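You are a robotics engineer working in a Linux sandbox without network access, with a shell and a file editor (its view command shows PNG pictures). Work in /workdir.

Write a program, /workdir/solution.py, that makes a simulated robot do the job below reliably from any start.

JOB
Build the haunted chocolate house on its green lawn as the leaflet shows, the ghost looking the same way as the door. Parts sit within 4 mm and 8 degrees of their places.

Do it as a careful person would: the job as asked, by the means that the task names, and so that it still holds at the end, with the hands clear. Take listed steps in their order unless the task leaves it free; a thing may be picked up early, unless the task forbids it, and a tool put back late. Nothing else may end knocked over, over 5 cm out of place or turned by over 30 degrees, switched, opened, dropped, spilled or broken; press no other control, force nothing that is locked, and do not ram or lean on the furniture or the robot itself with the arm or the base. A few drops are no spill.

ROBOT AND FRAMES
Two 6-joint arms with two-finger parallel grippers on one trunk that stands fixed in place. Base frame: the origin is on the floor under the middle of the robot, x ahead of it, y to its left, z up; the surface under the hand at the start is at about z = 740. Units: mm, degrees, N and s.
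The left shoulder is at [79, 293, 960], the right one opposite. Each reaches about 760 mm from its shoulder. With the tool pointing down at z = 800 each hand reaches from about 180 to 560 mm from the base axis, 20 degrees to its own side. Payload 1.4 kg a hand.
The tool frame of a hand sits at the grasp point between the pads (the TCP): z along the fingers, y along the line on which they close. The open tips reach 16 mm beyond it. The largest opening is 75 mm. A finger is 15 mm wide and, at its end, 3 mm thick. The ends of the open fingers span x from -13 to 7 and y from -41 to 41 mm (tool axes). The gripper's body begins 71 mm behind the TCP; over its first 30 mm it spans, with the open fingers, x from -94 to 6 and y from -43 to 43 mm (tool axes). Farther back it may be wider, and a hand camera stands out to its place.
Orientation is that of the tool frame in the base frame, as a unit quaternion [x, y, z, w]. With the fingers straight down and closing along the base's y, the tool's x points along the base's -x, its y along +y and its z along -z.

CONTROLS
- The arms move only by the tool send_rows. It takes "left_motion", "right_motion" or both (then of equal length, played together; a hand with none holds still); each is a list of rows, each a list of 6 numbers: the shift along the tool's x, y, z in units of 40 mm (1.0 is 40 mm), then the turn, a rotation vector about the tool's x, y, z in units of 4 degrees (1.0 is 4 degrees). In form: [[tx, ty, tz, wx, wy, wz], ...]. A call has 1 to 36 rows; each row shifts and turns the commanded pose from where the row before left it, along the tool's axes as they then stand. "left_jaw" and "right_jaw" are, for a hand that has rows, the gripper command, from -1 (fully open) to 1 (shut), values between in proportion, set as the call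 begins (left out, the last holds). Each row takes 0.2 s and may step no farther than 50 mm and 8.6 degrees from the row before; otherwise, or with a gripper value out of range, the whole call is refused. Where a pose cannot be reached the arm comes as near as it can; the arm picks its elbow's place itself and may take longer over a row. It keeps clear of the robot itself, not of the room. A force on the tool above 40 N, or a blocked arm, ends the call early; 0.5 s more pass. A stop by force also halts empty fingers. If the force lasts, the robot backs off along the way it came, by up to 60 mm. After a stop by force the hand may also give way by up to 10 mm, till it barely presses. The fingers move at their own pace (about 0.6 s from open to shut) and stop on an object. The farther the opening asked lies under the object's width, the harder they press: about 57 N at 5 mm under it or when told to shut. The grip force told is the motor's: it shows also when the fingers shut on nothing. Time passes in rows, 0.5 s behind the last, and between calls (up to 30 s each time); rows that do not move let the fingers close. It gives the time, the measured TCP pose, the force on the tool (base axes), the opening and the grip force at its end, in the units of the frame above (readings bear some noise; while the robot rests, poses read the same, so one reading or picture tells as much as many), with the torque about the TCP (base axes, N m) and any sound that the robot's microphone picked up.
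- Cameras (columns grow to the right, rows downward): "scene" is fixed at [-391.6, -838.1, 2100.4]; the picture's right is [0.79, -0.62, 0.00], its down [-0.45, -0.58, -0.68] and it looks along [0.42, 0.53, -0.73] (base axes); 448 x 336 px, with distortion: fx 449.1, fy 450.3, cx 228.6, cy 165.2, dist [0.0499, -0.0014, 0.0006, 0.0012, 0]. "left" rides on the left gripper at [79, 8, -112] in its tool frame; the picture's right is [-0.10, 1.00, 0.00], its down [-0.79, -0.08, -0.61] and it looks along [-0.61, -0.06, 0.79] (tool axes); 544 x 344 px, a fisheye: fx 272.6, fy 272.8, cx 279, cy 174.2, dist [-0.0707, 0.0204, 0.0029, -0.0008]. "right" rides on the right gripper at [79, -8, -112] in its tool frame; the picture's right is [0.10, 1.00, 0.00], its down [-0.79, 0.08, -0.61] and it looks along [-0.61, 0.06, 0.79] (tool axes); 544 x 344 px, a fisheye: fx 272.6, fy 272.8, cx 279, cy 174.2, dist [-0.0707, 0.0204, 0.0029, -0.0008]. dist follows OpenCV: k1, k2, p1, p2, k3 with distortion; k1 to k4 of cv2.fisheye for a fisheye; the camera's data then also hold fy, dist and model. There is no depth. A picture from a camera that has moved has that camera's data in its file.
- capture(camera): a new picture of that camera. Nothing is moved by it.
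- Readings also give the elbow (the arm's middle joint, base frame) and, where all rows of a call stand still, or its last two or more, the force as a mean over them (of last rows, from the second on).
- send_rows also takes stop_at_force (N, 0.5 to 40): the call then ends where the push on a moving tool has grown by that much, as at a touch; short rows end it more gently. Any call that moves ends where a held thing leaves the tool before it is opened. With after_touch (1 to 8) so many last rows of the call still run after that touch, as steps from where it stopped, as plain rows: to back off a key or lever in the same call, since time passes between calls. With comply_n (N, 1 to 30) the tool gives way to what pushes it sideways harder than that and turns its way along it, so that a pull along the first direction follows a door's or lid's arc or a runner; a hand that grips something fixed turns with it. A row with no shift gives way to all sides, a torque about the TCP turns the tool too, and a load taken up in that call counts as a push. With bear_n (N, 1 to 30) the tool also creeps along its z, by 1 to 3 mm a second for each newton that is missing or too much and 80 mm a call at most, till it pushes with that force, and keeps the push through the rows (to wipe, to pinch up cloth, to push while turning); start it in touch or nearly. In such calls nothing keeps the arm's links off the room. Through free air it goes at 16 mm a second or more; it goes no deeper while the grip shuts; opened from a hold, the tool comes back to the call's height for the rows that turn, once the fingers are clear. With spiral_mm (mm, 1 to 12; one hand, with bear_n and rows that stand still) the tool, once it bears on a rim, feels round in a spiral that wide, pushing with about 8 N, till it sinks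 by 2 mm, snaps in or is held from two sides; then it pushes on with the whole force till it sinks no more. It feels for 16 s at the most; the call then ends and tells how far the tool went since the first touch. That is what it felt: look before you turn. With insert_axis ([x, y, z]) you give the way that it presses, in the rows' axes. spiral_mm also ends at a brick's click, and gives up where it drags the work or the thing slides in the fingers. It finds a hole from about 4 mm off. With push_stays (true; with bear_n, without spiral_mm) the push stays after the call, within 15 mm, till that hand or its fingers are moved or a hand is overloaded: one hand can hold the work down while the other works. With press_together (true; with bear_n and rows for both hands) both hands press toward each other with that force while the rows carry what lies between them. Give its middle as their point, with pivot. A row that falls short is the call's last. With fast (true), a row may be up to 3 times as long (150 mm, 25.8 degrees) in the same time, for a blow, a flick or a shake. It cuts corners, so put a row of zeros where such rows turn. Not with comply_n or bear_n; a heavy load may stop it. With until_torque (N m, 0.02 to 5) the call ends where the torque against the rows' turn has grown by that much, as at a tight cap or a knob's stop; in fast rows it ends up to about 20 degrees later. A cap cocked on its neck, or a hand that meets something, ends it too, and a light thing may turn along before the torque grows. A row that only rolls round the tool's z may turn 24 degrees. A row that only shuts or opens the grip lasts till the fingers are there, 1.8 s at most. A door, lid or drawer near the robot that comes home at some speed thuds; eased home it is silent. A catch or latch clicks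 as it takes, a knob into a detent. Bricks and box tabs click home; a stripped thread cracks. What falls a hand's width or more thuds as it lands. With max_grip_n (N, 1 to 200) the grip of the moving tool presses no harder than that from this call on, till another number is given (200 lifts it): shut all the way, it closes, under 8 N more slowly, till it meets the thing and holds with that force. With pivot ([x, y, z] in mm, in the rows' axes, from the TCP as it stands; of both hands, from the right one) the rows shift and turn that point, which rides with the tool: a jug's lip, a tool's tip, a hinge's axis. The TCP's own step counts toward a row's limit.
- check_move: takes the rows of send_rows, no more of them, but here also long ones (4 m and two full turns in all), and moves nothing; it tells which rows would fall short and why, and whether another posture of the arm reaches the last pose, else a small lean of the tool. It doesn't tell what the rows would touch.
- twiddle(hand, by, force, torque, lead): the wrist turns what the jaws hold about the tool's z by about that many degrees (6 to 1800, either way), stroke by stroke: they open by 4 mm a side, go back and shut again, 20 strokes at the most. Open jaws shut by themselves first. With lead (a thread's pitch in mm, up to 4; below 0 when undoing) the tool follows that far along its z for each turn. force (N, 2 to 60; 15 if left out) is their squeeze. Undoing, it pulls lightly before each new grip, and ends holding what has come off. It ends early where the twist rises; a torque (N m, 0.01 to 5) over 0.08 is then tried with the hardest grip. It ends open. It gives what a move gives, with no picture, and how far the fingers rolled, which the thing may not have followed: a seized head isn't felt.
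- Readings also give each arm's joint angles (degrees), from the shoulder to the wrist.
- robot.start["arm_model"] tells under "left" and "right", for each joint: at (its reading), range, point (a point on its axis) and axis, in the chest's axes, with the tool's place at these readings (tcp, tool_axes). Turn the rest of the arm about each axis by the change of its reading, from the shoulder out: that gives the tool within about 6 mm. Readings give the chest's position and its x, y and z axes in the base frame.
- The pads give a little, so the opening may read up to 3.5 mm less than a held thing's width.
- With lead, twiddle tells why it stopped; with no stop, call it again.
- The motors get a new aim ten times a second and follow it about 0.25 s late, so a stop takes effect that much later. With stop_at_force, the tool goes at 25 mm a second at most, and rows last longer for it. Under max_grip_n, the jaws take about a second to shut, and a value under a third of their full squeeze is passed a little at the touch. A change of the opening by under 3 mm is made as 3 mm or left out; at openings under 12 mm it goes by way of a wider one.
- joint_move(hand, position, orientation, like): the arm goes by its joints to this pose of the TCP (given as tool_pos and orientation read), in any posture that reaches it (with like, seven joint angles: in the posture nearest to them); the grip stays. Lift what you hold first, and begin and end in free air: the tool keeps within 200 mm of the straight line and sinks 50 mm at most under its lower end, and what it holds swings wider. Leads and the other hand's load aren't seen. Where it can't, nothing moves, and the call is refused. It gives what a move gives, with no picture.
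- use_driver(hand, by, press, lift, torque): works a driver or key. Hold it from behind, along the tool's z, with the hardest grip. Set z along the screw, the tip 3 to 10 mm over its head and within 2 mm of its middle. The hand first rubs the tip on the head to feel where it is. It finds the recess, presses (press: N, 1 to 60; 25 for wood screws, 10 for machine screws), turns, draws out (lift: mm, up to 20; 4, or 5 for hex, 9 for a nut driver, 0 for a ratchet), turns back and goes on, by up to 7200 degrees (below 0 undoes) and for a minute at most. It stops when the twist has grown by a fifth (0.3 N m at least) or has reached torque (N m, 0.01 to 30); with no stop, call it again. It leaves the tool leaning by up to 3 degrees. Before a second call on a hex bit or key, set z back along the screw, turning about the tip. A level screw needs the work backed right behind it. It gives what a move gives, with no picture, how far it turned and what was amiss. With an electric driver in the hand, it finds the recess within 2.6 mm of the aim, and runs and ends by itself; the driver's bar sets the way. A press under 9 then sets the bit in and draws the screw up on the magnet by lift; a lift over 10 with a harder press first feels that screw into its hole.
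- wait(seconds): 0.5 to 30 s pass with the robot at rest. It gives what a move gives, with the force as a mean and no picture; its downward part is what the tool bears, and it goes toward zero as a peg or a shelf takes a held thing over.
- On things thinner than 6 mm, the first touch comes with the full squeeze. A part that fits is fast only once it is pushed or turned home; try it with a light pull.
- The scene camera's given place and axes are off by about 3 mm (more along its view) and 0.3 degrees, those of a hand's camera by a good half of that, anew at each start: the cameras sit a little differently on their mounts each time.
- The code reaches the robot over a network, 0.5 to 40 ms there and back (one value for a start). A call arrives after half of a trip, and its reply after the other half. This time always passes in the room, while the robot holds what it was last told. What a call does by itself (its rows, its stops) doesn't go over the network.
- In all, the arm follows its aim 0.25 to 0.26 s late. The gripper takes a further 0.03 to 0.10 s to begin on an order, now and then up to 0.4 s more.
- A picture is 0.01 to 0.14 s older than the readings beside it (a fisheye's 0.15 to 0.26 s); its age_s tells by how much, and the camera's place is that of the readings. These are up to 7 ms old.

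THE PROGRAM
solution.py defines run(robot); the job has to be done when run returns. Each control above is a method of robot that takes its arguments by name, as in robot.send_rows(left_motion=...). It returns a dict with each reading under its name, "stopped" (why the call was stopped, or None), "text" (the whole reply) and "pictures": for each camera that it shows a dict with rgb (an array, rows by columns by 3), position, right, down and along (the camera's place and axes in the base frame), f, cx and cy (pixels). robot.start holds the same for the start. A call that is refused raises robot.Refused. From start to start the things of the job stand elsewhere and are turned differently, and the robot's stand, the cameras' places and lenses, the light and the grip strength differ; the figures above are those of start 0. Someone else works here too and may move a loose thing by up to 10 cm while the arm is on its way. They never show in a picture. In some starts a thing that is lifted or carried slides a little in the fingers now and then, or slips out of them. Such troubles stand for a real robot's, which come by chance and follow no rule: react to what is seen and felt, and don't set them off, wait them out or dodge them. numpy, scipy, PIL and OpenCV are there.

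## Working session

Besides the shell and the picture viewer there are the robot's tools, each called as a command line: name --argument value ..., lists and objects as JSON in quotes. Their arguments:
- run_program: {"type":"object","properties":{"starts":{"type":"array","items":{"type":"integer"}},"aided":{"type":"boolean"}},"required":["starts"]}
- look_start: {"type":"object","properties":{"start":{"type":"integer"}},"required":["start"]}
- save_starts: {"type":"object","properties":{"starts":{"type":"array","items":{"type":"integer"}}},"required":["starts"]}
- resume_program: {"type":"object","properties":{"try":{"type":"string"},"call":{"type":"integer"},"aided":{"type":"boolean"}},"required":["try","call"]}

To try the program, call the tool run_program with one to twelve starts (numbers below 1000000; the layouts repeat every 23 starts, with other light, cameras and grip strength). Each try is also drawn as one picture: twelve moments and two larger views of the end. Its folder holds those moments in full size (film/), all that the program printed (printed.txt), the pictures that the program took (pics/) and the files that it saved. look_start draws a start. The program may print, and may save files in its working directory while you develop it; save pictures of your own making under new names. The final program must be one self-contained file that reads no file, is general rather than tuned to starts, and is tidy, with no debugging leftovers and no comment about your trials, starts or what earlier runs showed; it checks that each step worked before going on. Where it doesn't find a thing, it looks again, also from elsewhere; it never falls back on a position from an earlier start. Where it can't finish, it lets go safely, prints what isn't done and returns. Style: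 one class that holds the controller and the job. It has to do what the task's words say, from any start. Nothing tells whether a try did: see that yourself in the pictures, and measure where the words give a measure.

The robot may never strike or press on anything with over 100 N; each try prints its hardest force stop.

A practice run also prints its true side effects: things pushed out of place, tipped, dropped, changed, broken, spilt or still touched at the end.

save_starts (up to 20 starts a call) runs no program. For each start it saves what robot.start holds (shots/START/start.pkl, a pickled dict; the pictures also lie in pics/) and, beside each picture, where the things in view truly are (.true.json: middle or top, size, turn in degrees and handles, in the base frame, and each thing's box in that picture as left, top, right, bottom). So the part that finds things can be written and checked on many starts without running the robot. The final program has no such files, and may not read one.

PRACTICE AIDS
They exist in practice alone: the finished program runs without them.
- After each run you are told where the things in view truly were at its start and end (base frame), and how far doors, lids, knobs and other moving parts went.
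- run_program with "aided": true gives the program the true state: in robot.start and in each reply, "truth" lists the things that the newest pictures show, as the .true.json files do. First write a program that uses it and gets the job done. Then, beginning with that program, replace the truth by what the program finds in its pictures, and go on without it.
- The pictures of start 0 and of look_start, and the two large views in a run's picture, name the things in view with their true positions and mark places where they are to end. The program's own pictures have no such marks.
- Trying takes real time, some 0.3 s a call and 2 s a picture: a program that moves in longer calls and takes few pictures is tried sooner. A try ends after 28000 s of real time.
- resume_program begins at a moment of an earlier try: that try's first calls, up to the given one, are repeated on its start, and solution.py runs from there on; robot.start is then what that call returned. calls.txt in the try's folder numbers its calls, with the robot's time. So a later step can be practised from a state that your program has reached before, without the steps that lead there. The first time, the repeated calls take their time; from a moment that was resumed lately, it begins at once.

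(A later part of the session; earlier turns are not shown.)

```bash
cd /workdir
cat > t3.py <<'E'
import pickle,numpy as np
from cam import *
from scipy.optimize import least_squares
np.set_printoptions(precision=2,suppress=True,linewidth=200)
L=pickle.load(open('runs/006_start19/log.pkl','rb'));G,Cs=pickle.load(open('lawnfit.pkl','rb'))
del Cs[7]
def readT(l,h): return pose(Rot.from_quat(l['read'][h+'_orientation']).as_matrix(),l['read'][h+'_tool_pos'])
def feats(h,q):
    T,P=fk(h,q,True);s=SIDE[h]
    com=(T@[-44,0,-110,1])[:3];ax=rz(-s*q[0])@[0,1,0]
    pts=[((P[0]+P[1])/2,1.2),((P[1]+P[2])/2,1.0),((P[2]+P[3])/2,.5),(com,1.0)]
    g=np.array([0,0,-9.81e-3])
    tq=[0]+[sum(np.cross(c-P[j],g*m)@ax for c,m in pts[j:]) for j in range(3)]
    a5=rz(-s*q[0])@ry(q[1]+q[2]+q[3]-180)@[s,0,0]
    tq.append(np.cross(com-P[3],g)@a5);tq.append(0)
    return np.array(tq)
D=[]
for i in Cs:
    l=L[i];h=l['cam'];Tr=readT(l,h);q=ik(h,Tr);qp=ik(h,readT(L[i-1],h)) if i else q
    D.append((i,h,q,inv(Tr)@campose(l['pic']),Cs[i],feats(h,q),np.sign(q-qp)))
def model(x,use):
    o=[]
    Tl=pose(rz(-84+x[2]),[455+x[0],56+x[1],740])
    for i,h,q,M,C,tq,sg in D:
        y=x[3:][(0 if h=='left' else 24):][:24]
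        qq=q+y[:6]+y[12:18]*tq*use[0]+y[18:24]*sg*use[1]
        e=untwist(inv(fk(h,qq)@M@twist(y[6:12]))@Tl@C);o.append(e)
    return np.array(o)
for use in ((0,0),(1,0),(1,1)):
    pri=np.r_[.4,.4,.4,np.tile(np.r_[[3]*6,[2]*3,[.2]*3,[2]*6,[1]*6],2)]
    r=least_squares(lambda x:np.r_[(model(x,use)/[.5,.5,.5,.15,.15,.15]).ravel(),x/pri],np.zeros(51))
    E=model(r.x,use);print(use,E.std(0),r.x[:3]);print(r.x[3:].reshape(8,6))
for d,e in zip(D,E): print(d[0],e,d[5])
E
python3 t3.py
```

```text
(0, 0) [1.08 1.39 0.8  0.16 0.24 0.18] [-5.44  1.24  0.82]
[[-1.13  1.24 -1.31  3.35 -0.38  0.71]
 [-0.26 -0.53 -4.19  0.01 -0.06  0.  ]
 [-0.   -0.   -0.    0.    0.   -0.  ]
 [-0.    0.    0.    0.   -0.   -0.  ]
 [ 0.38  0.34 -0.11  1.69  1.43 -0.6 ]
 [ 0.87  2.32  4.68 -0.17  0.05  0.01]
 [ 0.    0.    0.    0.    0.    0.  ]
 [ 0.    0.    0.    0.    0.    0.  ]]
(1, 0) [1.1  1.32 0.75 0.19 0.22 0.18] [-4.72  1.06  0.81]
[[-1.16  1.45 -6.77  3.56 -0.4   0.65]
 [-0.28 -0.8  -3.83 -0.01 -0.03  0.02]
 [-0.   -0.    1.01  0.06 -0.3  -0.  ]
 [-0.    0.    0.   -0.   -0.    0.  ]
 [ 0.3   1.2  -0.78  1.44  1.37 -0.67]
 [ 0.98  2.32  4.68 -0.13  0.11  0.05]
 [ 0.   -0.07  0.09  0.85 -0.01  0.  ]
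 [ 0.    0.    0.    0.    0.    0.  ]]
(1, 1) [1.04 1.   0.8  0.19 0.19 0.17] [-4.21  1.01  0.84]
[[-1.22  2.25 -7.49  3.49 -0.46  0.63]
 [-0.52  0.03 -4.8  -0.07 -0.01  0.04]
 [-0.   -0.06  1.14 -0.3  -0.91  0.  ]
 [-0.14  0.09 -0.06 -0.07 -0.11 -0.03]
 [ 0.24  1.    0.78  1.45  1.34 -0.75]
 [ 0.98  2.82  3.94 -0.16  0.11  0.05]
 [-0.   -0.03 -0.24  0.77 -0.5   0.  ]
 [-0.07 -0.04  0.06  0.08 -0.14 -0.16]]
0 [-0.49 -2.58 -0.57 -0.25  0.02 -0.01] [ 0.    6.42  5.14  0.49 -0.06  0.  ]
1 [ 1.63  0.64  1.18  0.04 -0.14  0.11] [ 0.   11.07  4.73 -0.17 -0.25  0.  ]
2 [ 0.32 -0.46 -0.03  0.26 -0.06 -0.24] [ 0.    9.89  5.    0.11 -0.    0.  ]
3 [ 0.18 -1.72  0.27 -0.38 -0.1  -0.13] [0.   5.89 5.28 0.71 0.04 0.  ]
4 [-1.93  1.35 -1.48 -0.1   0.18  0.11] [ 0.   10.26  5.07  0.15  0.08  0.  ]
5 [ 0.21 -0.03  0.17 -0.01 -0.16  0.09] [ 0.   10.37  4.95  0.02 -0.15  0.  ]
6 [ 1.02  2.88 -0.19  0.37  0.04  0.11] [ 0.    9.12  5.12  0.24 -0.02  0.  ]
8 [ 0.63  0.17 -0.26  0.   -0.03 -0.03] [ 0.    9.88  5.03  0.13 -0.06  0.  ]
9 [-1.81 -0.2  -1.58 -0.21  0.05  0.06] [ 0.   11.48  4.88 -0.05  0.16  0.  ]
10 [-0.86  1.06  0.41  0.46  0.25  0.07] [0.   9.01 4.93 0.15 0.15 0.  ]
11 [-0.63 -0.55  0.58 -0.09 -0.24  0.1 ] [ 0.    9.02  5.21  0.36 -0.09  0.  ]
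12 [ 0.45  0.02  0.42  0.1  -0.    0.  ] [ 0.   10.46  4.88 -0.05 -0.22  0.  ]
13 [-1.29 -0.54  1.74  0.01  0.26  0.09] [ 0.   11.32  4.96  0.01 -0.22  0.  ]
14 [ 0.6   0.44  0.36  0.02  0.21 -0.04] [0.   7.26 5.13 0.43 0.07 0.  ]
15 [ 1.94 -0.48 -1.31 -0.27 -0.28 -0.27] [ 0.    7.53  5.18  0.46 -0.04  0.  ]
26 [ 0.36  1.11  0.28  0.12 -0.2   0.21] [ 0.   10.85  5.12  0.18 -0.2   0.  ]
27 [-1.41 -0.53  0.36 -0.15  0.4  -0.18] [ 0.    8.25  5.23  0.42 -0.11  0.  ]
28 [-0.59  0.73  0.52  0.11  0.11 -0.04] [ 0.   11.28  5.09  0.24  0.06  0.  ]
29 [-1.18  0.11  0.82  0.03  0.27 -0.02] [ 0.   10.1   5.4   0.48  0.11  0.  ]
30 [ 1.38  0.04  0.25  0.07 -0.22 -0.44] [ 0.    8.95  5.23  0.48 -0.21  0.  ]
31 [ 0.73 -0.39 -1.04  0.17 -0.25  0.35] [ 0.   10.84  5.1   0.17  0.05  0.  ]
32 [-0.48 -0.55  0.42 -0.06  0.15  0.05] [ 0.   11.97  5.21  0.29 -0.12  0.  ]
33 [-0.41 -0.16 -0.04 -0.17  0.11  0.23] [ 0.   10.45  5.23  0.28 -0.08  0.  ]
34 [ 0.36  0.1  -1.09  0.03 -0.15  0.06] [ 0.   10.07  5.23  0.34  0.2   0.  ]
35 [ 1.32 -0.29 -0.22 -0.23 -0.17 -0.19] [0.   9.31 5.29 0.54 0.18 0.  ]
```

```bash
cd /workdir; cat > t4.py <<'E'
exec(open('t3.py').read().split('for d,e in zip')[0].replace('((0,0),(1,0),(1,1))','((0,0),)'))
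import t2,cv2
from montage import mont
x=r.x
P,N,kind=t2.model(G);k0=kind==0
Tl=pose(rz(-84+x[2]),[455+x[0],56+x[1],740])
CW={}
for i in range(45):
    l=L[i];h=l['cam'];Tr=readT(l,h);q=ik(h,Tr);y=x[3:][(0 if h=='left' else 24):][:24]
    C0=C=inv(Tl)@fk(h,q+y[:6])@inv(Tr)@campose(l['pic'])@twist(y[6:12]);p=l['pic']
    for rng in (4,3,2):
        m,n,ok,fc=t2.measure(p,C,P,N,kind,rng);ok&=k0
        rr=least_squares(lambda z:np.r_[((proj(p,P[ok],C@twist(z))-m[ok])*n[ok]).sum(1)/.3,untwist(inv(C0)@C@twist(z))/[2,2,2,.3,.3,.3]],np.zeros(6),loss='soft_l1')
        C=C@twist(rr.x)
    CW[i]=pose(rz(-84),[455,56,740])@C
pickle.dump(CW,open('cw19.pkl','wb'))
def face(i,c,yaw,off,w=130,h=130,res=.3):
    T=pose(rz(yaw),c)
    im=rectify(L[i]['pic'],(T@[-w/2,off,h-5,1])[:3],T[:3,0],[0,0,-1],w,h,res,CW[i])
    im=(255*(im/255.)**.6).astype(np.uint8)
    for v in range(-60,61,10):
        X=int((v+w/2)/res); cv2.line(im,(X,0),(X,8 if v else 20),(255,255,0),1)
    for v in range(0,121,10):
        Y=int((h-5-v)/res); cv2.line(im,(0,Y),(8 if v%50 else 20,Y),(255,255,0),1)
    cv2.putText(im,str(i),(25,40),0,.7,(0,255,255),2)
    return im
ims=[face(i,[493,288,748],-89,-4) for i in (20,21,24,25)]+[face(i,[541,289,748],-89,-4) for i in (16,17,22,23)]+[face(i,[397,287,748],-89,-4) for i in (20,24)]+[face(i,[348.5,287,748],-89,-4) for i in (20,24)]
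cv2.imwrite('v/m.png',mont(ims,4))
E
python3 t4.py >/dev/null
```

```text
(no output)
```

View /workdir/v/m.png

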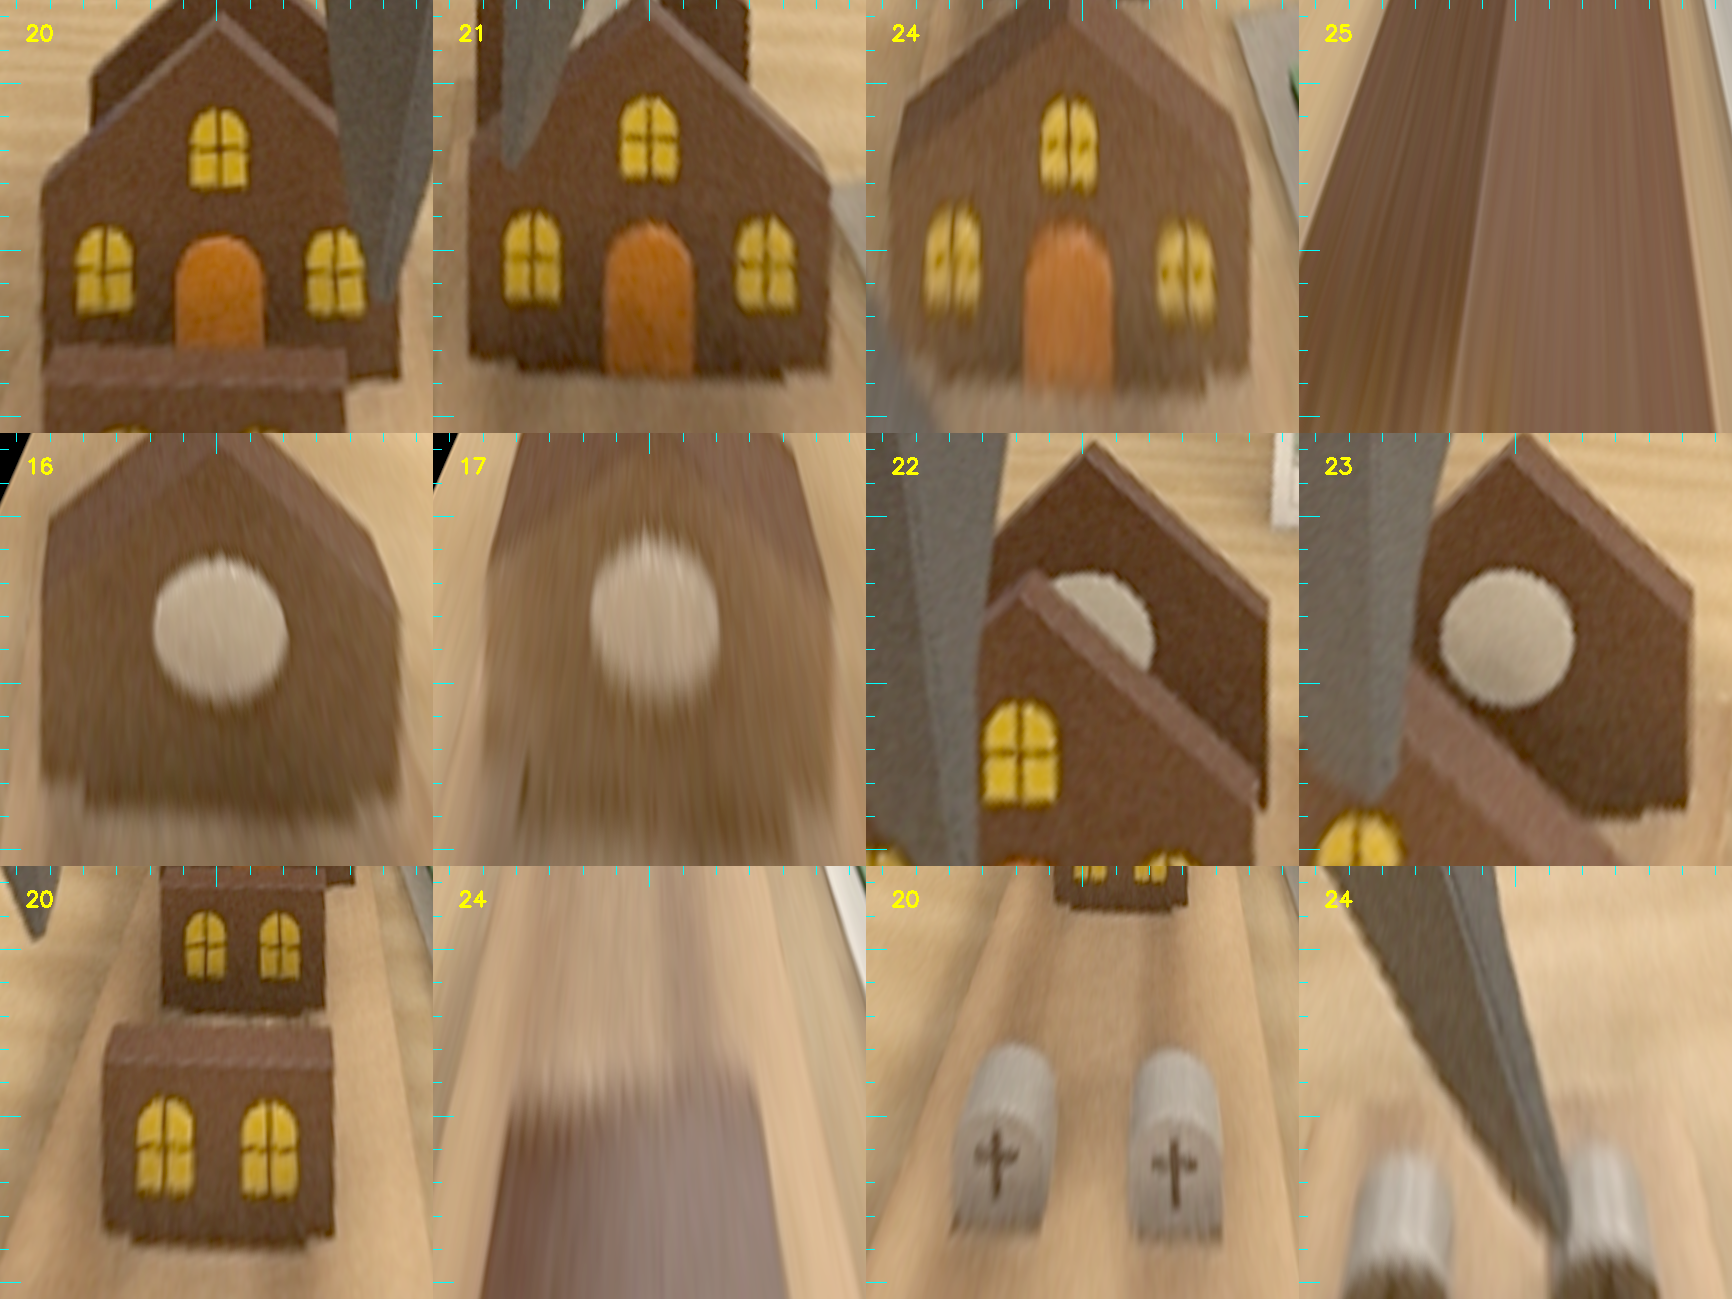

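```bash
cd /workdir
cat > e3.py <<'E'
OFF={'left':(np.array([-1.13,1.24,-1.31,3.35,-0.38,0.71]),[-0.26,-0.53,-4.19]),'right':(np.array([0.38,0.34,-0.11,1.69,1.43,-0.6]),[0.87,2.32,4.68])}
def rd(h,T):
    T=pose(np.eye(3),[-5,1,0])@T
    T=T@pose(np.eye(3),-CAMT[h][:3,:3]@OFF[h][1])
    return fk(h,ik(h,T)-OFF[h][0])
def viewer(h,target,dist,el=0):
    s=SIDE[h];az=np.degrees(np.arctan2(target[1]-300*s,target[0]-60))
    R=rz(az)@ry(-(66-el))@DOWN
    d=np.array([0,-.25,1]);d*=dist/np.linalg.norm(d)
    return pose(R,np.array(target)-R@(CAMT[h]@[*d,1])[:3])
def run(robot):
    b=Base(robot)
    tr={t['name']:t for t in robot.start['truth']}
    def jaw(h,gap,**kw):
        b.last=robot.send_rows(**{h+'_motion':[[0]*6]*5,h+'_jaw':1-gap/37.5},**kw)
        print('gap',b.last[h+'_finger_gap'],b.last[h+'_grip_force'])
    b.goj('left',pose(rz(30)@DOWN,[280,420,1000]))
    S=np.array([450,-110,900.])
    b.goj('right',pose(rz(26)@DOWN,S))
    b.goj('left',viewer('left',S+[0,0,40],290)); 
    for gap,rolls in ((75,(-110,-70,20,110)),(10,(110,20,-70))):
        jaw('right',gap)
        for r in rolls:
            R=rz(26+r)@DOWN
            b.goj('right',pose(R,S+R@[44,0,0]));b.shot('left')
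        b.shot('right')
    for gap in (0,25,50,75):
        jaw('right',gap);b.shot('right')
    V=viewer('left',S+[0,0,-20],250)
    for n,z,yaw in (('purple spire',762,45),('chocolate ghost',772,-60),('round tower',835,0),('purple roof',822,-17),('chocolate pumpkin',766,55)):
        c=tr[n]['centre'];R=rz(yaw)@DOWN
        b.goj('left',pose(rz(30)@DOWN,[280,420,1000]))
        b.goj('right',rd('right',pose(R,[c[0],c[1],930])))
        b.go('right',rd('right',pose(R,[c[0],c[1],z+30]))); b.shot('right')
        b.go('right',rd('right',pose(R,[c[0],c[1],z])),step=15); b.shot('right')
        jaw('right',0,max_grip_n=15); b.shot('right')
        b.go('right',rd('right',pose(R,[c[0],c[1],950])));b.shot('right')
        b.goj('right',pose(rz(26+20)@DOWN,S))
        b.goj('left',V);b.shot('left')
        b.goj('right',pose(rz(26-70)@DOWN,S));b.shot('left');b.shot('right')
        b.goj('left',pose(rz(30)@DOWN,[280,420,1000]))
        b.goj('right',rd('right',pose(R,[c[0],c[1],950])))
        b.go('right',rd('right',pose(R,[c[0],c[1],z+20])))
        b.go('right',rd('right',pose(R,[c[0],c[1],z])),step=7)
        jaw('right',75)
        b.go('right',rd('right',pose(R,[c[0],c[1],950])))
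    b.goj('right',pose(rz(-30)@DOWN,[280,-420,1000]))
    S=np.array([450,110,940.]);V=viewer('right',S+[0,0,-50],240)
    for c,z in (((349,259),780),((397,287),797),((493,288),845)):
        R=rz(91)@DOWN
        jaw('left',24)
        b.goj('left',rd('left',pose(R,[c[0],c[1],930])))
        b.go('left',rd('left',pose(R,[c[0],c[1],z+40]))); b.shot('left')
        b.go('left',rd('left',pose(R,[c[0],c[1],z])),step=15); b.shot('left')
        jaw('left',0,max_grip_n=20); b.shot('left')
        b.go('left',rd('left',pose(R,[c[0],c[1],z+20])),step=7)
        b.go('left',rd('left',pose(R,[c[0],c[1],980])));b.shot('left')
        b.goj('left',pose(rz(-26+70)@DOWN,S))
        b.goj('right',V);b.shot('right')
        b.goj('left',pose(rz(-26-20)@DOWN,S));b.shot('right')
        b.goj('left',pose(rz(-26-110)@DOWN,S));b.shot('right')
        b.goj('right',pose(rz(-30)@DOWN,[280,-420,1000]))
        b.goj('left',rd('left',pose(R,[c[0],c[1],980])))
        b.go('left',rd('left',pose(R,[c[0],c[1],z+25])));b.shot('left')
        b.go('left',rd('left',pose(R,[c[0],c[1],z])),step=5,stop_at_force=10);b.shot('left')
        jaw('left',24)
        b.go('left',rd('left',pose(R,[c[0],c[1],950])))
    b.save()
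E
./mk.sh e3.py; cat > fake.py <<'E'
import pickle,numpy as np,sys
from kin import *
from truth import truth
class Fake:
    def __init__(s,st):
        s.start=pickle.load(open(f'shots/{st}/start.pkl','rb'));s.start['truth']=truth(st);s.d=dict(s.start)
        s.T={h:pose(Rot.from_quat(s.d[h+'_orientation']).as_matrix(),s.d[h+'_tool_pos']) for h in SIDE}
    def send_rows(s,**k):
        for h in SIDE:
            for r in k.get(h+'_motion',[]):
                r=np.array(r,float);s.T[h]=s.T[h]@pose(Rot.from_rotvec(np.radians(r[3:]*4)).as_matrix(),r[:3]*40)
                q=ik(h,s.T[h])
                if q is None or (q<LO).any() or (q>HI).any(): print('BAD',h,q,s.T[h][:3,3])
            s.d[h+'_tool_pos']=s.T[h][:3,3];s.d[h+'_orientation']=Rot.from_matrix(s.T[h][:3,:3]).as_quat()
        return dict(s.d)
    def capture(s,camera): return s.start
if __name__=='__main__':
    import solution; solution.run(Fake(int(sys.argv[1])))
E
python3 fake.py 19 | grep -A1 BAD | head -30
```

```text
BAD right [ 8.78307049 52.81636871 33.58823541 91.67539587 88.57       26.76307049] [ 491.0368381  -209.16086958  953.86460796]
right t 0.0 goal [ 491.  -209.2  953.9] err [-0. -0. -0.] [-0. -0.  0.] F [-0.7, 0.0, 0.5] None ['scene', 'right', 'left']
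BAD right [10.89502258 52.54908466 35.47952874 90.26471992 88.72888889 21.76613369] [ 486.98625802 -197.44564601  947.91839285]
BAD right [13.00697467 52.28180062 37.37082207 88.85404397 88.88777778 16.7691969 ] [ 482.79306041 -185.99672606  941.95513393]
right t 0.0 q [ 28.  50.  51.  79.  90. -18.] dq [ -0.2 -40.7  41.   -0.5  -0.2  45.7] err [-0. -0.  0.] F [-0.7, 0.0, 0.5] None
--
BAD right [ 8.78307049 52.81636871 33.58823541 91.67539587 88.57       26.76307049] [ 491.0368381  -209.16086958  953.86460796]
BAD right [ 8.78307049 52.81636871 33.58823541 91.67539587 88.57       26.76307049] [ 491.0368381  -209.16086958  953.86460796]
right t 0.0 q [ 9. 53. 34. 92. 89. 27.] dq [ 18.8 -43.1  58.  -13.2   1.2   0.7] err [-0. -0. -0.] F [-0.7, 0.0, 0.5] None
--
BAD right [ 8.78307049 52.81636871 33.58823541 91.67539587 88.57       26.76307049] [ 491.0368381  -209.16086958  953.86460796]
right t 0.0 goal [ 491.  -209.2  953.9] err [-0. -0. -0.] [-0. -0.  0.] F [-0.7, 0.0, 0.5] None ['scene', 'right', 'left']
--
BAD right [13.50825477 51.8537286  35.78186641 90.44440499 88.57       24.28825477] [ 480.5773751  -176.08849613  952.11595506]
BAD right [18.23343906 50.8910885  37.9754974  89.2134141  88.57       21.81343906] [ 467.52906844 -144.16940981  950.29060074]
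right t 0.0 q [56. 43. 56. 79. 89.  2.] dq [-28.4 -33.5  36.1  -0.9   1.2  25.5] err [-0. -0. -0.] F [-0.7, 0.0, 0.5] None
--
BAD left [26.02114257 50.46188041 41.21254002 88.32557957 90.          2.52114257] [442.22730279 111.2468602  940.57562577]
BAD left [26.61097482 51.29197227 39.72720832 88.98081941 90.         -4.38902518] [444.31978684 111.22109524 940.42559075]
BAD left [ 27.20080708  52.12206413  38.24187663  89.63605925  90.
 -11.29919292] [446.92925133 110.83145439 940.23362796]
BAD left [ 27.79063933  52.95215599  36.75654493  90.29129909  90.
 -18.20936067] [450. 110. 940.]
BAD left [ 27.79063933  52.95215599  36.75654493  90.29129909  90.
 -18.20936067] [450. 110. 940.]
--
BAD left [ 28.10912172  51.393128    39.44750472  89.15936728  90.
 -25.39087828] [450.29348797 112.91251905 940.82803641]
BAD left [ 28.42760412  49.83410001  42.13846451  88.02743547  90.
 -32.57239588] [450.82020854 115.37691635 941.51210443]
```

```bash
cd /workdir; sed -i 's/c\[0\],c\[1\],950\]/c[0],c[1],905]/g; s/c\[0\],c\[1\],930\]/c[0],c[1],905]/g; s/S=np.array(\[450,110,940.\])/S=np.array([420,110,930.])/; s/c\[0\],c\[1\],980\]/c[0],c[1],z+110]/g' e3.py; ./mk.sh e3.py; python3 fake.py 19 | grep BAD | head -30
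```

```text
(no output)
```

run_program --starts '[19]' --aided true

```text
start 19: the program ran to its end; ended at 334 s after 218 calls; force stops 0; side effects: none; picture: runs/007_start19/film.png
truly, at the start (base frame, mm): chocolate lawn middle [455.0, 56.0, 748.0], turned -84.0 degrees; moon gable middle [541.0, 289.0, 807.0], turned -89.0 degrees; door gable middle [493.0, 288.0, 807.0], turned -89.0 degrees; purple roof middle [494.0, -213.0, 786.0], turned 163.0 degrees; side wall middle [445.0, 288.0, 780.0], turned -89.0 degrees; side wall middle [397.0, 287.0, 780.0], turned -89.0 degrees; round tower middle [311.0, -317.0, 799.0], turned 119.0 degrees; purple spire middle [276.0, -82.0, 772.0], turned -31.0 degrees; tombstone middle [348.0, 315.0, 770.0], turned -89.0 degrees; tombstone middle [349.0, 259.0, 770.0], turned -89.0 degrees; chocolate ghost middle [383.0, -358.0, 769.0], turned 94.0 degrees; chocolate pumpkin middle [292.0, 45.0, 763.0], turned -41.0 degrees; slotted block middle [445.0, 288.0, 749.0], turned -89.0 degrees
truly, at the end (base frame, mm): chocolate lawn middle [455.0, 56.0, 748.0], turned -84.0 degrees; moon gable middle [541.0, 289.0, 807.0], turned -89.0 degrees; door gable middle [493.0, 288.0, 807.0], turned -90.0 degrees; purple roof middle [396.0, -199.0, 786.0], turned 169.0 degrees; side wall middle [445.0, 288.0, 780.0], turned -89.0 degrees; side wall middle [396.0, 288.0, 780.0], turned -89.0 degrees; round tower middle [311.0, -318.0, 799.0], turned 119.0 degrees; purple spire middle [280.0, -84.0, 772.0], turned -32.0 degrees; tombstone middle [349.0, 315.0, 770.0], turned -89.0 degrees; tombstone middle [350.0, 260.0, 770.0], turned -90.0 degrees; chocolate ghost middle [385.0, -356.0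, 769.0], turned 95.0 degrees; chocolate pumpkin middle [297.0, 42.0, 763.0], turned -42.0 degrees; slotted block middle [445.0, 288.0, 749.0], turned -89.0 degrees; leaflet middle [750.0, 28.0, 873.0], turned -93.0 degrees
 ] F [-0.7, 0.0, 0.6] None
goal q [ -5.  22. 116.  38.  90.  84.]
left t 290.7 goal [399.4 286.3 820.8] err [-0.8  1.8  2. ] [ 0.1 -0.1 -0.5] F [0.1, 0.4, 0.6] None []
goal q [ -5.  26. 118.  33.  90.  84.]
left t 292.5 goal [399.5 286.3 796.2] err [-2.2  0.9  9.3] [-0.2 -0.  -0.5] F [-0.7, -0.2, -0.4] stopped in row 5 (left hand): the force on the tool changed by as much as was asked; the commanded pose now lies on the row's line, as far along as the tool got []
gap 24.2 0.0
goal q [ -5.  14. 106.  56.  90.  84.]
left t 295.6 goal [399.2 286.3 903.1] err [-3.1  1.3  7.6] [-0.3  0.1 -0.1] F [0.5, 0.6, -0.9] None []
gap 24.2 0.1
left t 298.5 q [-4. 36. 75. 66. 90. 85.] dq [-0.2 -1.2 -0.2  1.1 -0.3 -0.4] err [-3.   0.6  9.7] F [-2.2, 0.1, -0.2] None
goal q [-4. 36. 78. 62. 90. 85.]
left t 299.2 goal [496.2 285.2 885. ] err [-3.4  0.4 10.5] [-0.2 -0.1 -0.1] F [1.6, 0.0, 1.2] None []
goal q [-4. 39. 84. 54. 90. 85.]
left t 300.4 goal [496.4 285.3 845.2] err [-2.6  0.8 10.9] [-0.2 -0.1 -0.1] F [1.6, -0.3, -0.2] None []
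gap 7.7 19.3
goal q [-4. 37. 81. 58. 90. 85.]
left t 304.0 goal [496.3 285.3 865.1] err [-3.5  1.2  6.6] [-0.   0.4 -0.1] F [0.0, 0.3, -1.7] None []
goal q [-4. 35. 64. 78. 90. 85.]
left t 305.1 goal [496.3 285.3 955. ] err [-3.9 -0.2  6.4] [-0.   0.2 -0.3] F [-1.3, 0.6, -2.4] None []
left t 307.1 q [22. 35. 70. 75. 90. 66.] dq [ 0.1 -1.2  0.1  1.   0.1  0.2] err [-4.4  0.9  7.8] F [1.3, -0.8, -0.7] None
right t 311.2 q [ 49.   8. 140. -34.  90.  -0.] dq [-0.3 -0.1  0.6 -0.5 -0.1 -0.3] err [ 0.8 -2.7 -1.2] F [-0.1, 0.8, -0.1] None
left t 314.4 q [ 30.  42.  58.  80.  90. -16.] dq [ 0.1 -0.8 -0.4  1.   0.   0.3] err [-2.5  0.3  7.3] F [1.9, -0.8, -0.3] None
left t 317.6 q [  34.   28.   81.   71.   90. -102.] dq [ 0.1 -0.9 -0.5  1.5 -0.2  0. ] err [-3.4  1.   8.2] F [-1.3, 1.0, -2.1] None
right t 321.8 q [-29.   5.  95.  80.  90.   1.] dq [-0.3  0.6 -0.6 -0.1  0.1 -0.2] err [ 2.2 -3.  -0.3] F [0.5, -0.7, 0.2] None
left t 328.4 q [-4. 35. 64. 78. 90. 85.] dq [-0.  -0.4 -1.2  1.5  0.2 -0.6] err [-2.   0.3  7.7] F [0.2, -0.3, -0.5] None
goal q [-4. 37. 80. 59. 90. 85.]
left t 329.5 goal [496.3 285.3 870.1] err [-3.8  0.2  9.8] [ 0.3 -0.1 -0.5] F [1.2, -0.4, -1.5] None []
goal q [-4. 39. 84. 54. 90. 85.]
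left t 331.1 goal [496.4 285.3 845.2] err [-3.1  0.1  9.9] [ 0.2  0.2 -0.5] F [0.5, 1.6, 2.2] None []
gap 23.6 0.1
goal q [-4. 36. 75. 66. 90. 85.]
left t 333.9 goal [496.2 285.2 905. ] err [-3.7  0.4  6. ] [ 0.2  0.3 -0.5] F [0.2, 0.4, -0.2] None []
```

```bash
cd /workdir; grep -E "^gap" runs/007_start19/printed.txt | tr '\n' ';'; python3 - <<'E'
import pickle,cv2,numpy as np
from montage import mont
L=pickle.load(open('runs/007_start19/log.pkl','rb'))
print(len(L))
prev=None
for i,l in enumerate(L):
    for t in l['truth']:
        if t['name']=='purple roof' and t['centre']!=prev: print(i,l['read']['t'],t['centre'],l['read']['right_tool_pos']);prev=t['centre']
ims=[]
for i,l in enumerate(L):
    im=l['pic']['rgb'][:,:,::-1].copy()
    if i<8 and l['cam']=='left': im=(255*(im[::-1,::-1]/255.)**.6).astype(np.uint8)
    im=np.ascontiguousarray(im)
    cv2.putText(im,str(i),(5,20),0,0.7,(0,255,255),2); ims.append(im)
cv2.imwrite('v/m.png',mont([ims[i] for i in (0,1,2,3,5,7,9,10,11)],3))
E
```

```text
gap 75.0 0.1;gap 9.1 0.0;gap 0.0 38.3;gap 25.0 0.0;gap 50.0 0.0;gap 75.0 0.0;gap 44.5 11.3;gap 75.0 0.0;gap 30.2 11.5;gap 74.8 0.0;gap 38.9 12.4;gap 74.9 0.0;gap 0.0 0.0;gap 75.0 0.1;gap 38.8 12.0;gap 74.8 0.1;gap 23.9 0.0;gap 7.2 36.5;gap 24.1 0.1;gap 24.1 0.1;gap 7.2 35.3;gap 24.2 0.0;gap 24.2 0.1;gap 7.7 19.3;gap 23.6 0.1;75
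0 13.8 [494.0, -213.0, 786.0] [444.9, -66.8, 898.6]
34 148.1 [430.0, -203.0, 786.0] [491.8, -210.0, 855.2]
35 149.1 [396.0, -199.0, 786.0] [491.6, -208.7, 825.7]
```

View /workdir/v/m.png

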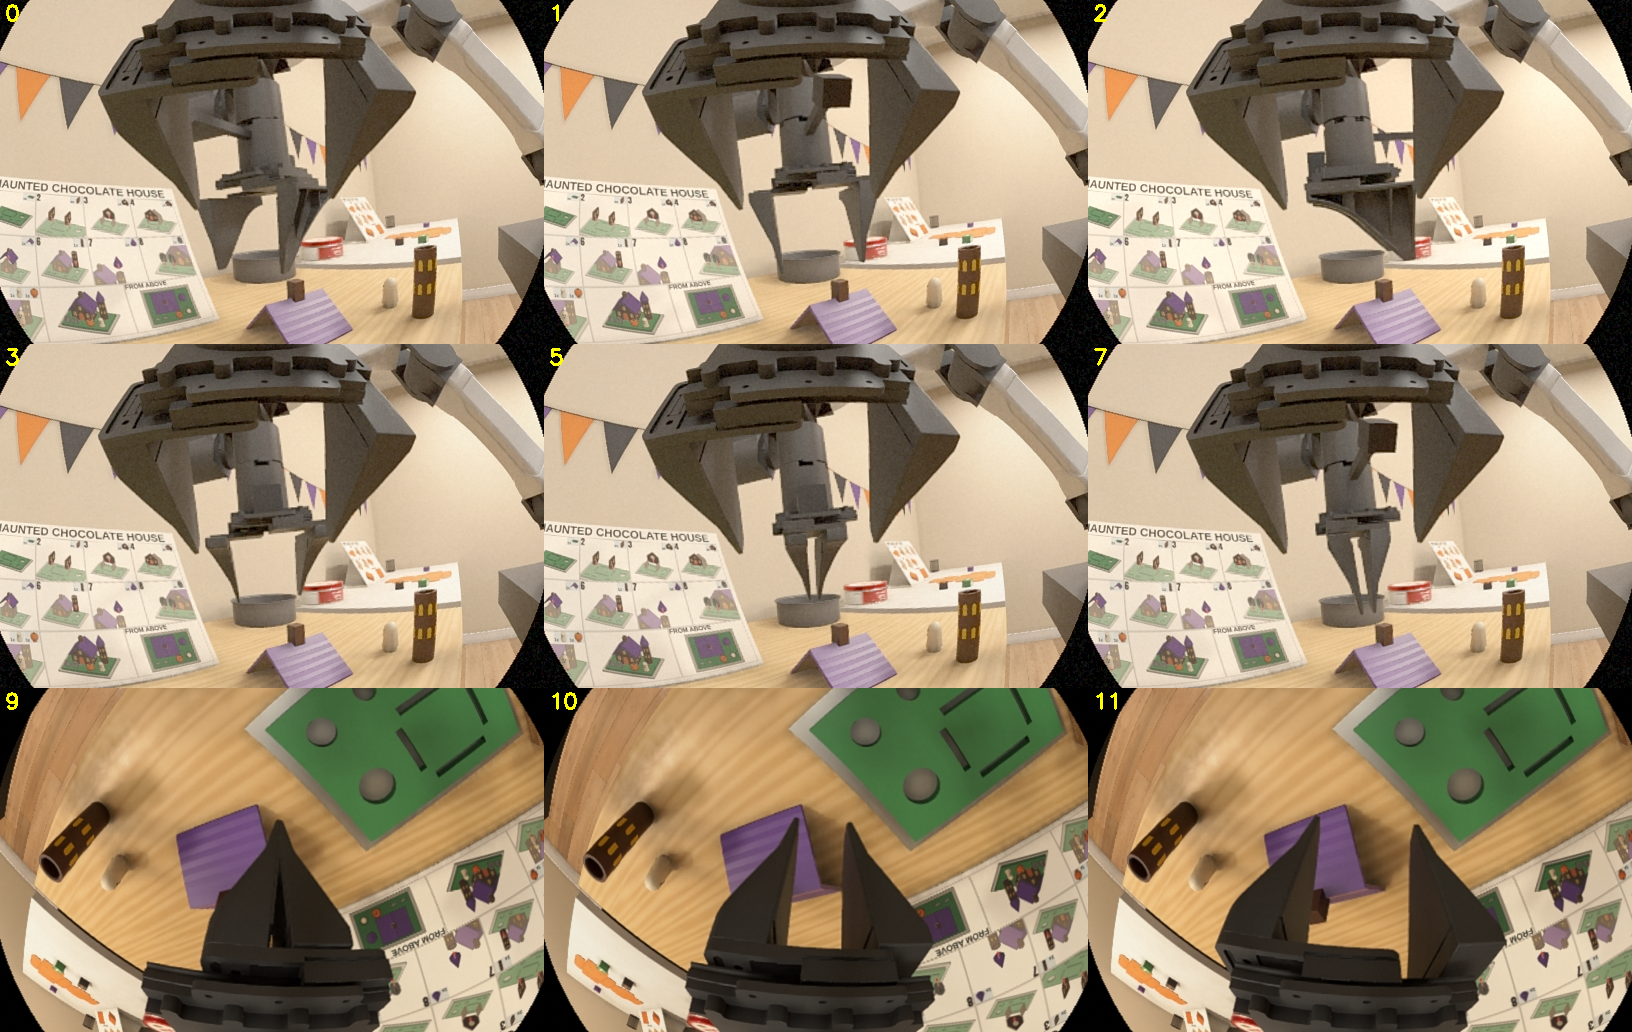

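```bash
cd /workdir
cat > t5.py <<'E'
import pickle,cv2,numpy as np
from cam import *
from montage import mont
exec(open('base.py').read());exec(open('e3.py').read())
L=pickle.load(open('runs/007_start19/log.pkl','rb'))
def readT(l,h): return pose(Rot.from_quat(l['read'][h+'_orientation']).as_matrix(),l['read'][h+'_tool_pos'])
def trueT(l,h): return fk(h,ik(h,readT(l,h))+OFF[h][0])@pose(np.eye(3),CAMT[h][:3,:3]@OFF[h][1])
def plane(i,ax,x0,x1,z0,z1,res,off=0,g=.55):
    l=L[i];h=l['cam'];o='left' if h=='right' else 'right'
    C=trueT(l,h)@inv(readT(l,h))@campose(l['pic']);T=trueT(l,o)
    O=np.zeros(3);O[ax]=x0;O[1-ax]=off;O[2]=z0
    im=rectify(l['pic'],(T@[*O,1])[:3],T[:3,ax],T[:3,2],x1-x0,z1-z0,res,C)
    im=(255*(im/255.)**g).astype(np.uint8)
    for v in range(x0,x1,10):
        for w in range(z0,z1,10):
            cv2.circle(im,(int((v-x0)/res),int((w-z0)/res)),2 if v%50==0 and w%50==0 else 0,(0,0,255) if v==0 or w==0 else (255,255,0),-1)
    cv2.putText(im,str(i),(5,20),0,.7,(0,255,255),2)
    return im
if __name__=='__main__':
    cv2.imwrite('v/m.png',mont([plane(2,0,-130,120,-240,40,.45),plane(1,1,-120,120,-240,40,.45,-10),plane(7,1,-120,120,-240,40,.45,-10)],3))
    print([(i,l['cam'],l['read']['left_finger_gap'],l['read']['right_finger_gap']) for i,l in enumerate(L) if i>12 and ((l['cam']=='left' and i<48) or (l['cam']=='right' and i>48))])
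E
python3 t5.py
```

```text
[(17, 'left', 75.0, 44.5), (18, 'left', 75.0, 44.5), (24, 'left', 75.0, 30.2), (25, 'left', 75.0, 30.2), (31, 'left', 75.0, 38.9), (32, 'left', 75.0, 38.9), (38, 'left', 75.0, 0.0), (39, 'left', 75.0, 0.0), (45, 'left', 75.0, 38.8), (46, 'left', 75.0, 38.8), (52, 'right', 7.2, 74.8), (53, 'right', 7.2, 74.8), (54, 'right', 7.2, 74.8), (61, 'right', 7.2, 74.8), (62, 'right', 7.2, 74.8), (63, 'right', 7.2, 74.8), (70, 'right', 7.7, 74.8), (71, 'right', 7.7, 74.8), (72, 'right', 7.7, 74.8)]
```

View /workdir/v/m.png

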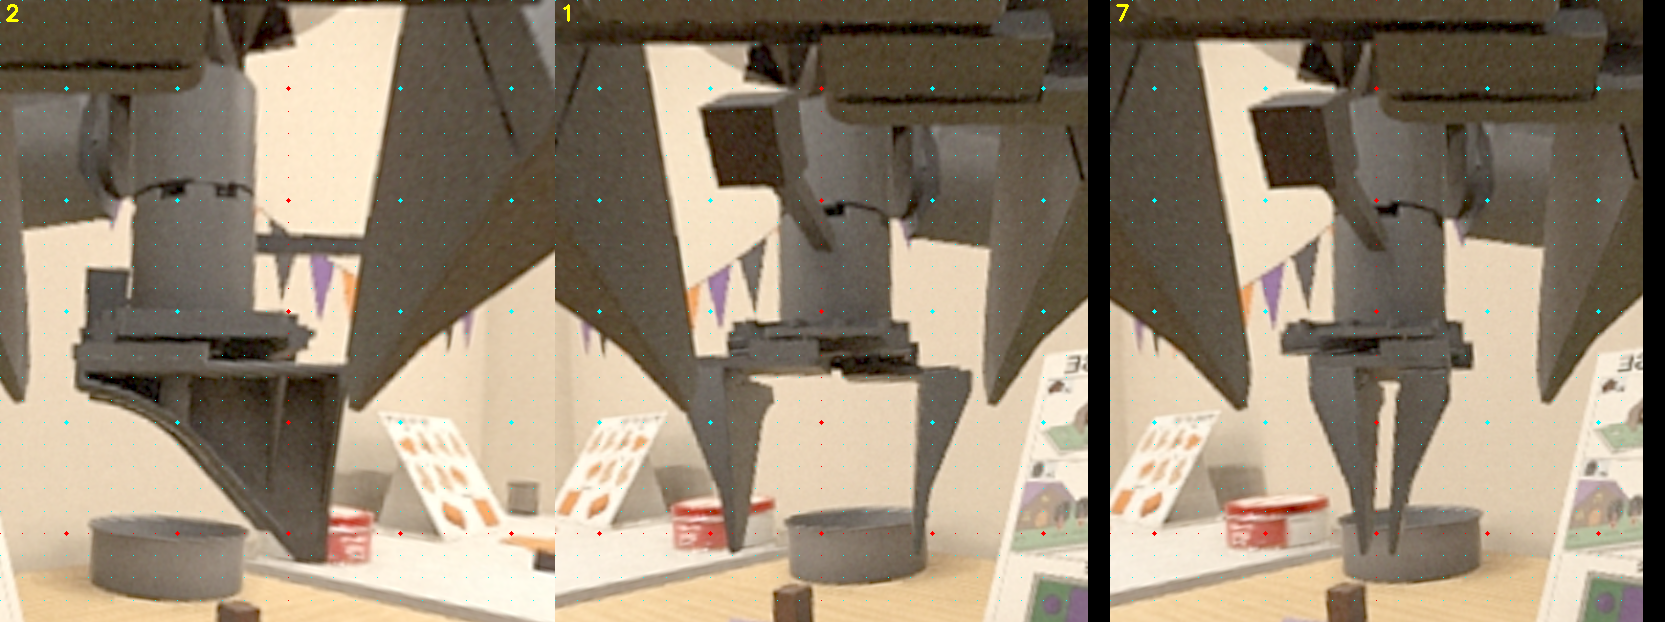

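```bash
cd /workdir
python3 - <<'E'
from t5 import *
ims=[plane(i,0,-40,40,-50,50,.22,g=.7) for i in (17,24,45)]+[plane(i,1,-40,40,-50,50,.22,g=.7) for i in (18,25,46)]+[plane(31,0,-40,40,20,120,.22),plane(52,0,-40,40,-40,60,.22),plane(53,0,-40,40,-40,60,.22),plane(54,1,-40,40,-40,60,.22)]
cv2.imwrite('v/m.png',mont(ims,5))
E
```

```text
(no output)
```

View /workdir/v/m.png

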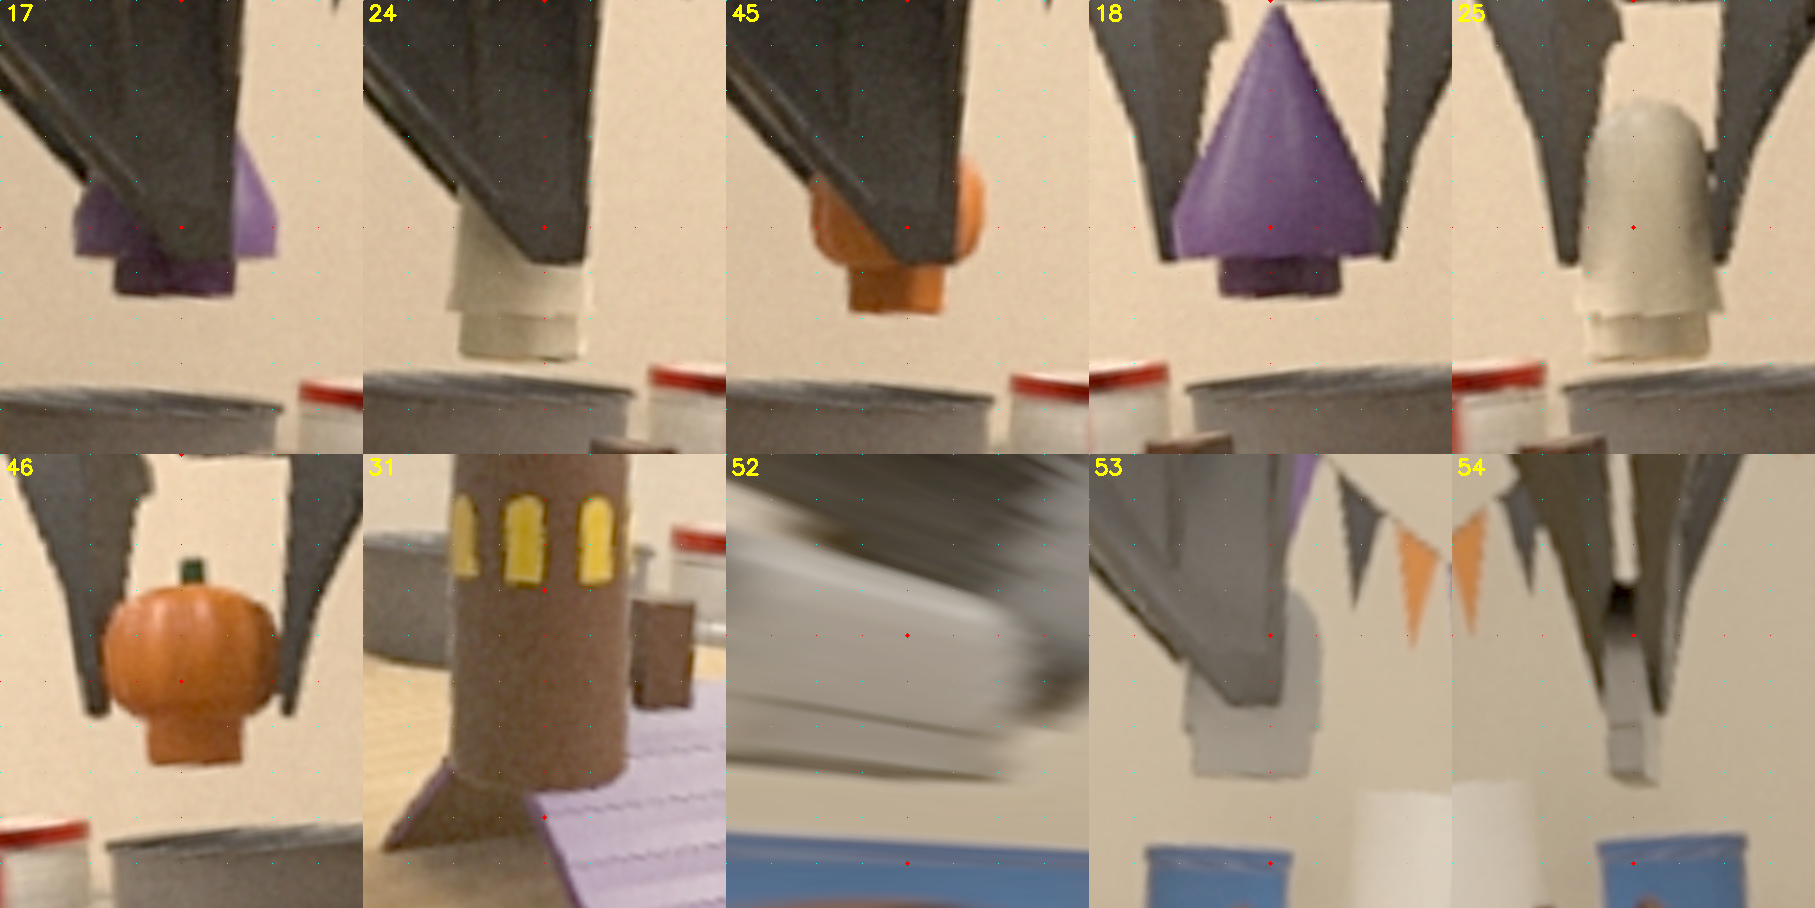

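```bash
cd /workdir
python3 - <<'E'
from t5 import *
a=[plane(62,0,-70,70,-40,110,.3),plane(71,0,-70,70,-40,110,.3),plane(72,1,-70,70,-40,110,.3)]
b=[cv2.resize(L[i]['pic']['rgb'][:260,150:410,::-1],(466,466),interpolation=cv2.INTER_CUBIC) for i in (60,69,73)]
cv2.imwrite('v/m.png',mont(a+[cv2.resize(L[38]['pic']['rgb'][::-1,::-1,::-1][180:344,170:334],(466,466),interpolation=cv2.INTER_CUBIC)]+b+[cv2.resize(L[23]['pic']['rgb'][:260,150:410,::-1],(466,466),interpolation=cv2.INTER_CUBIC)],4))
E
```

```text
(no output)
```

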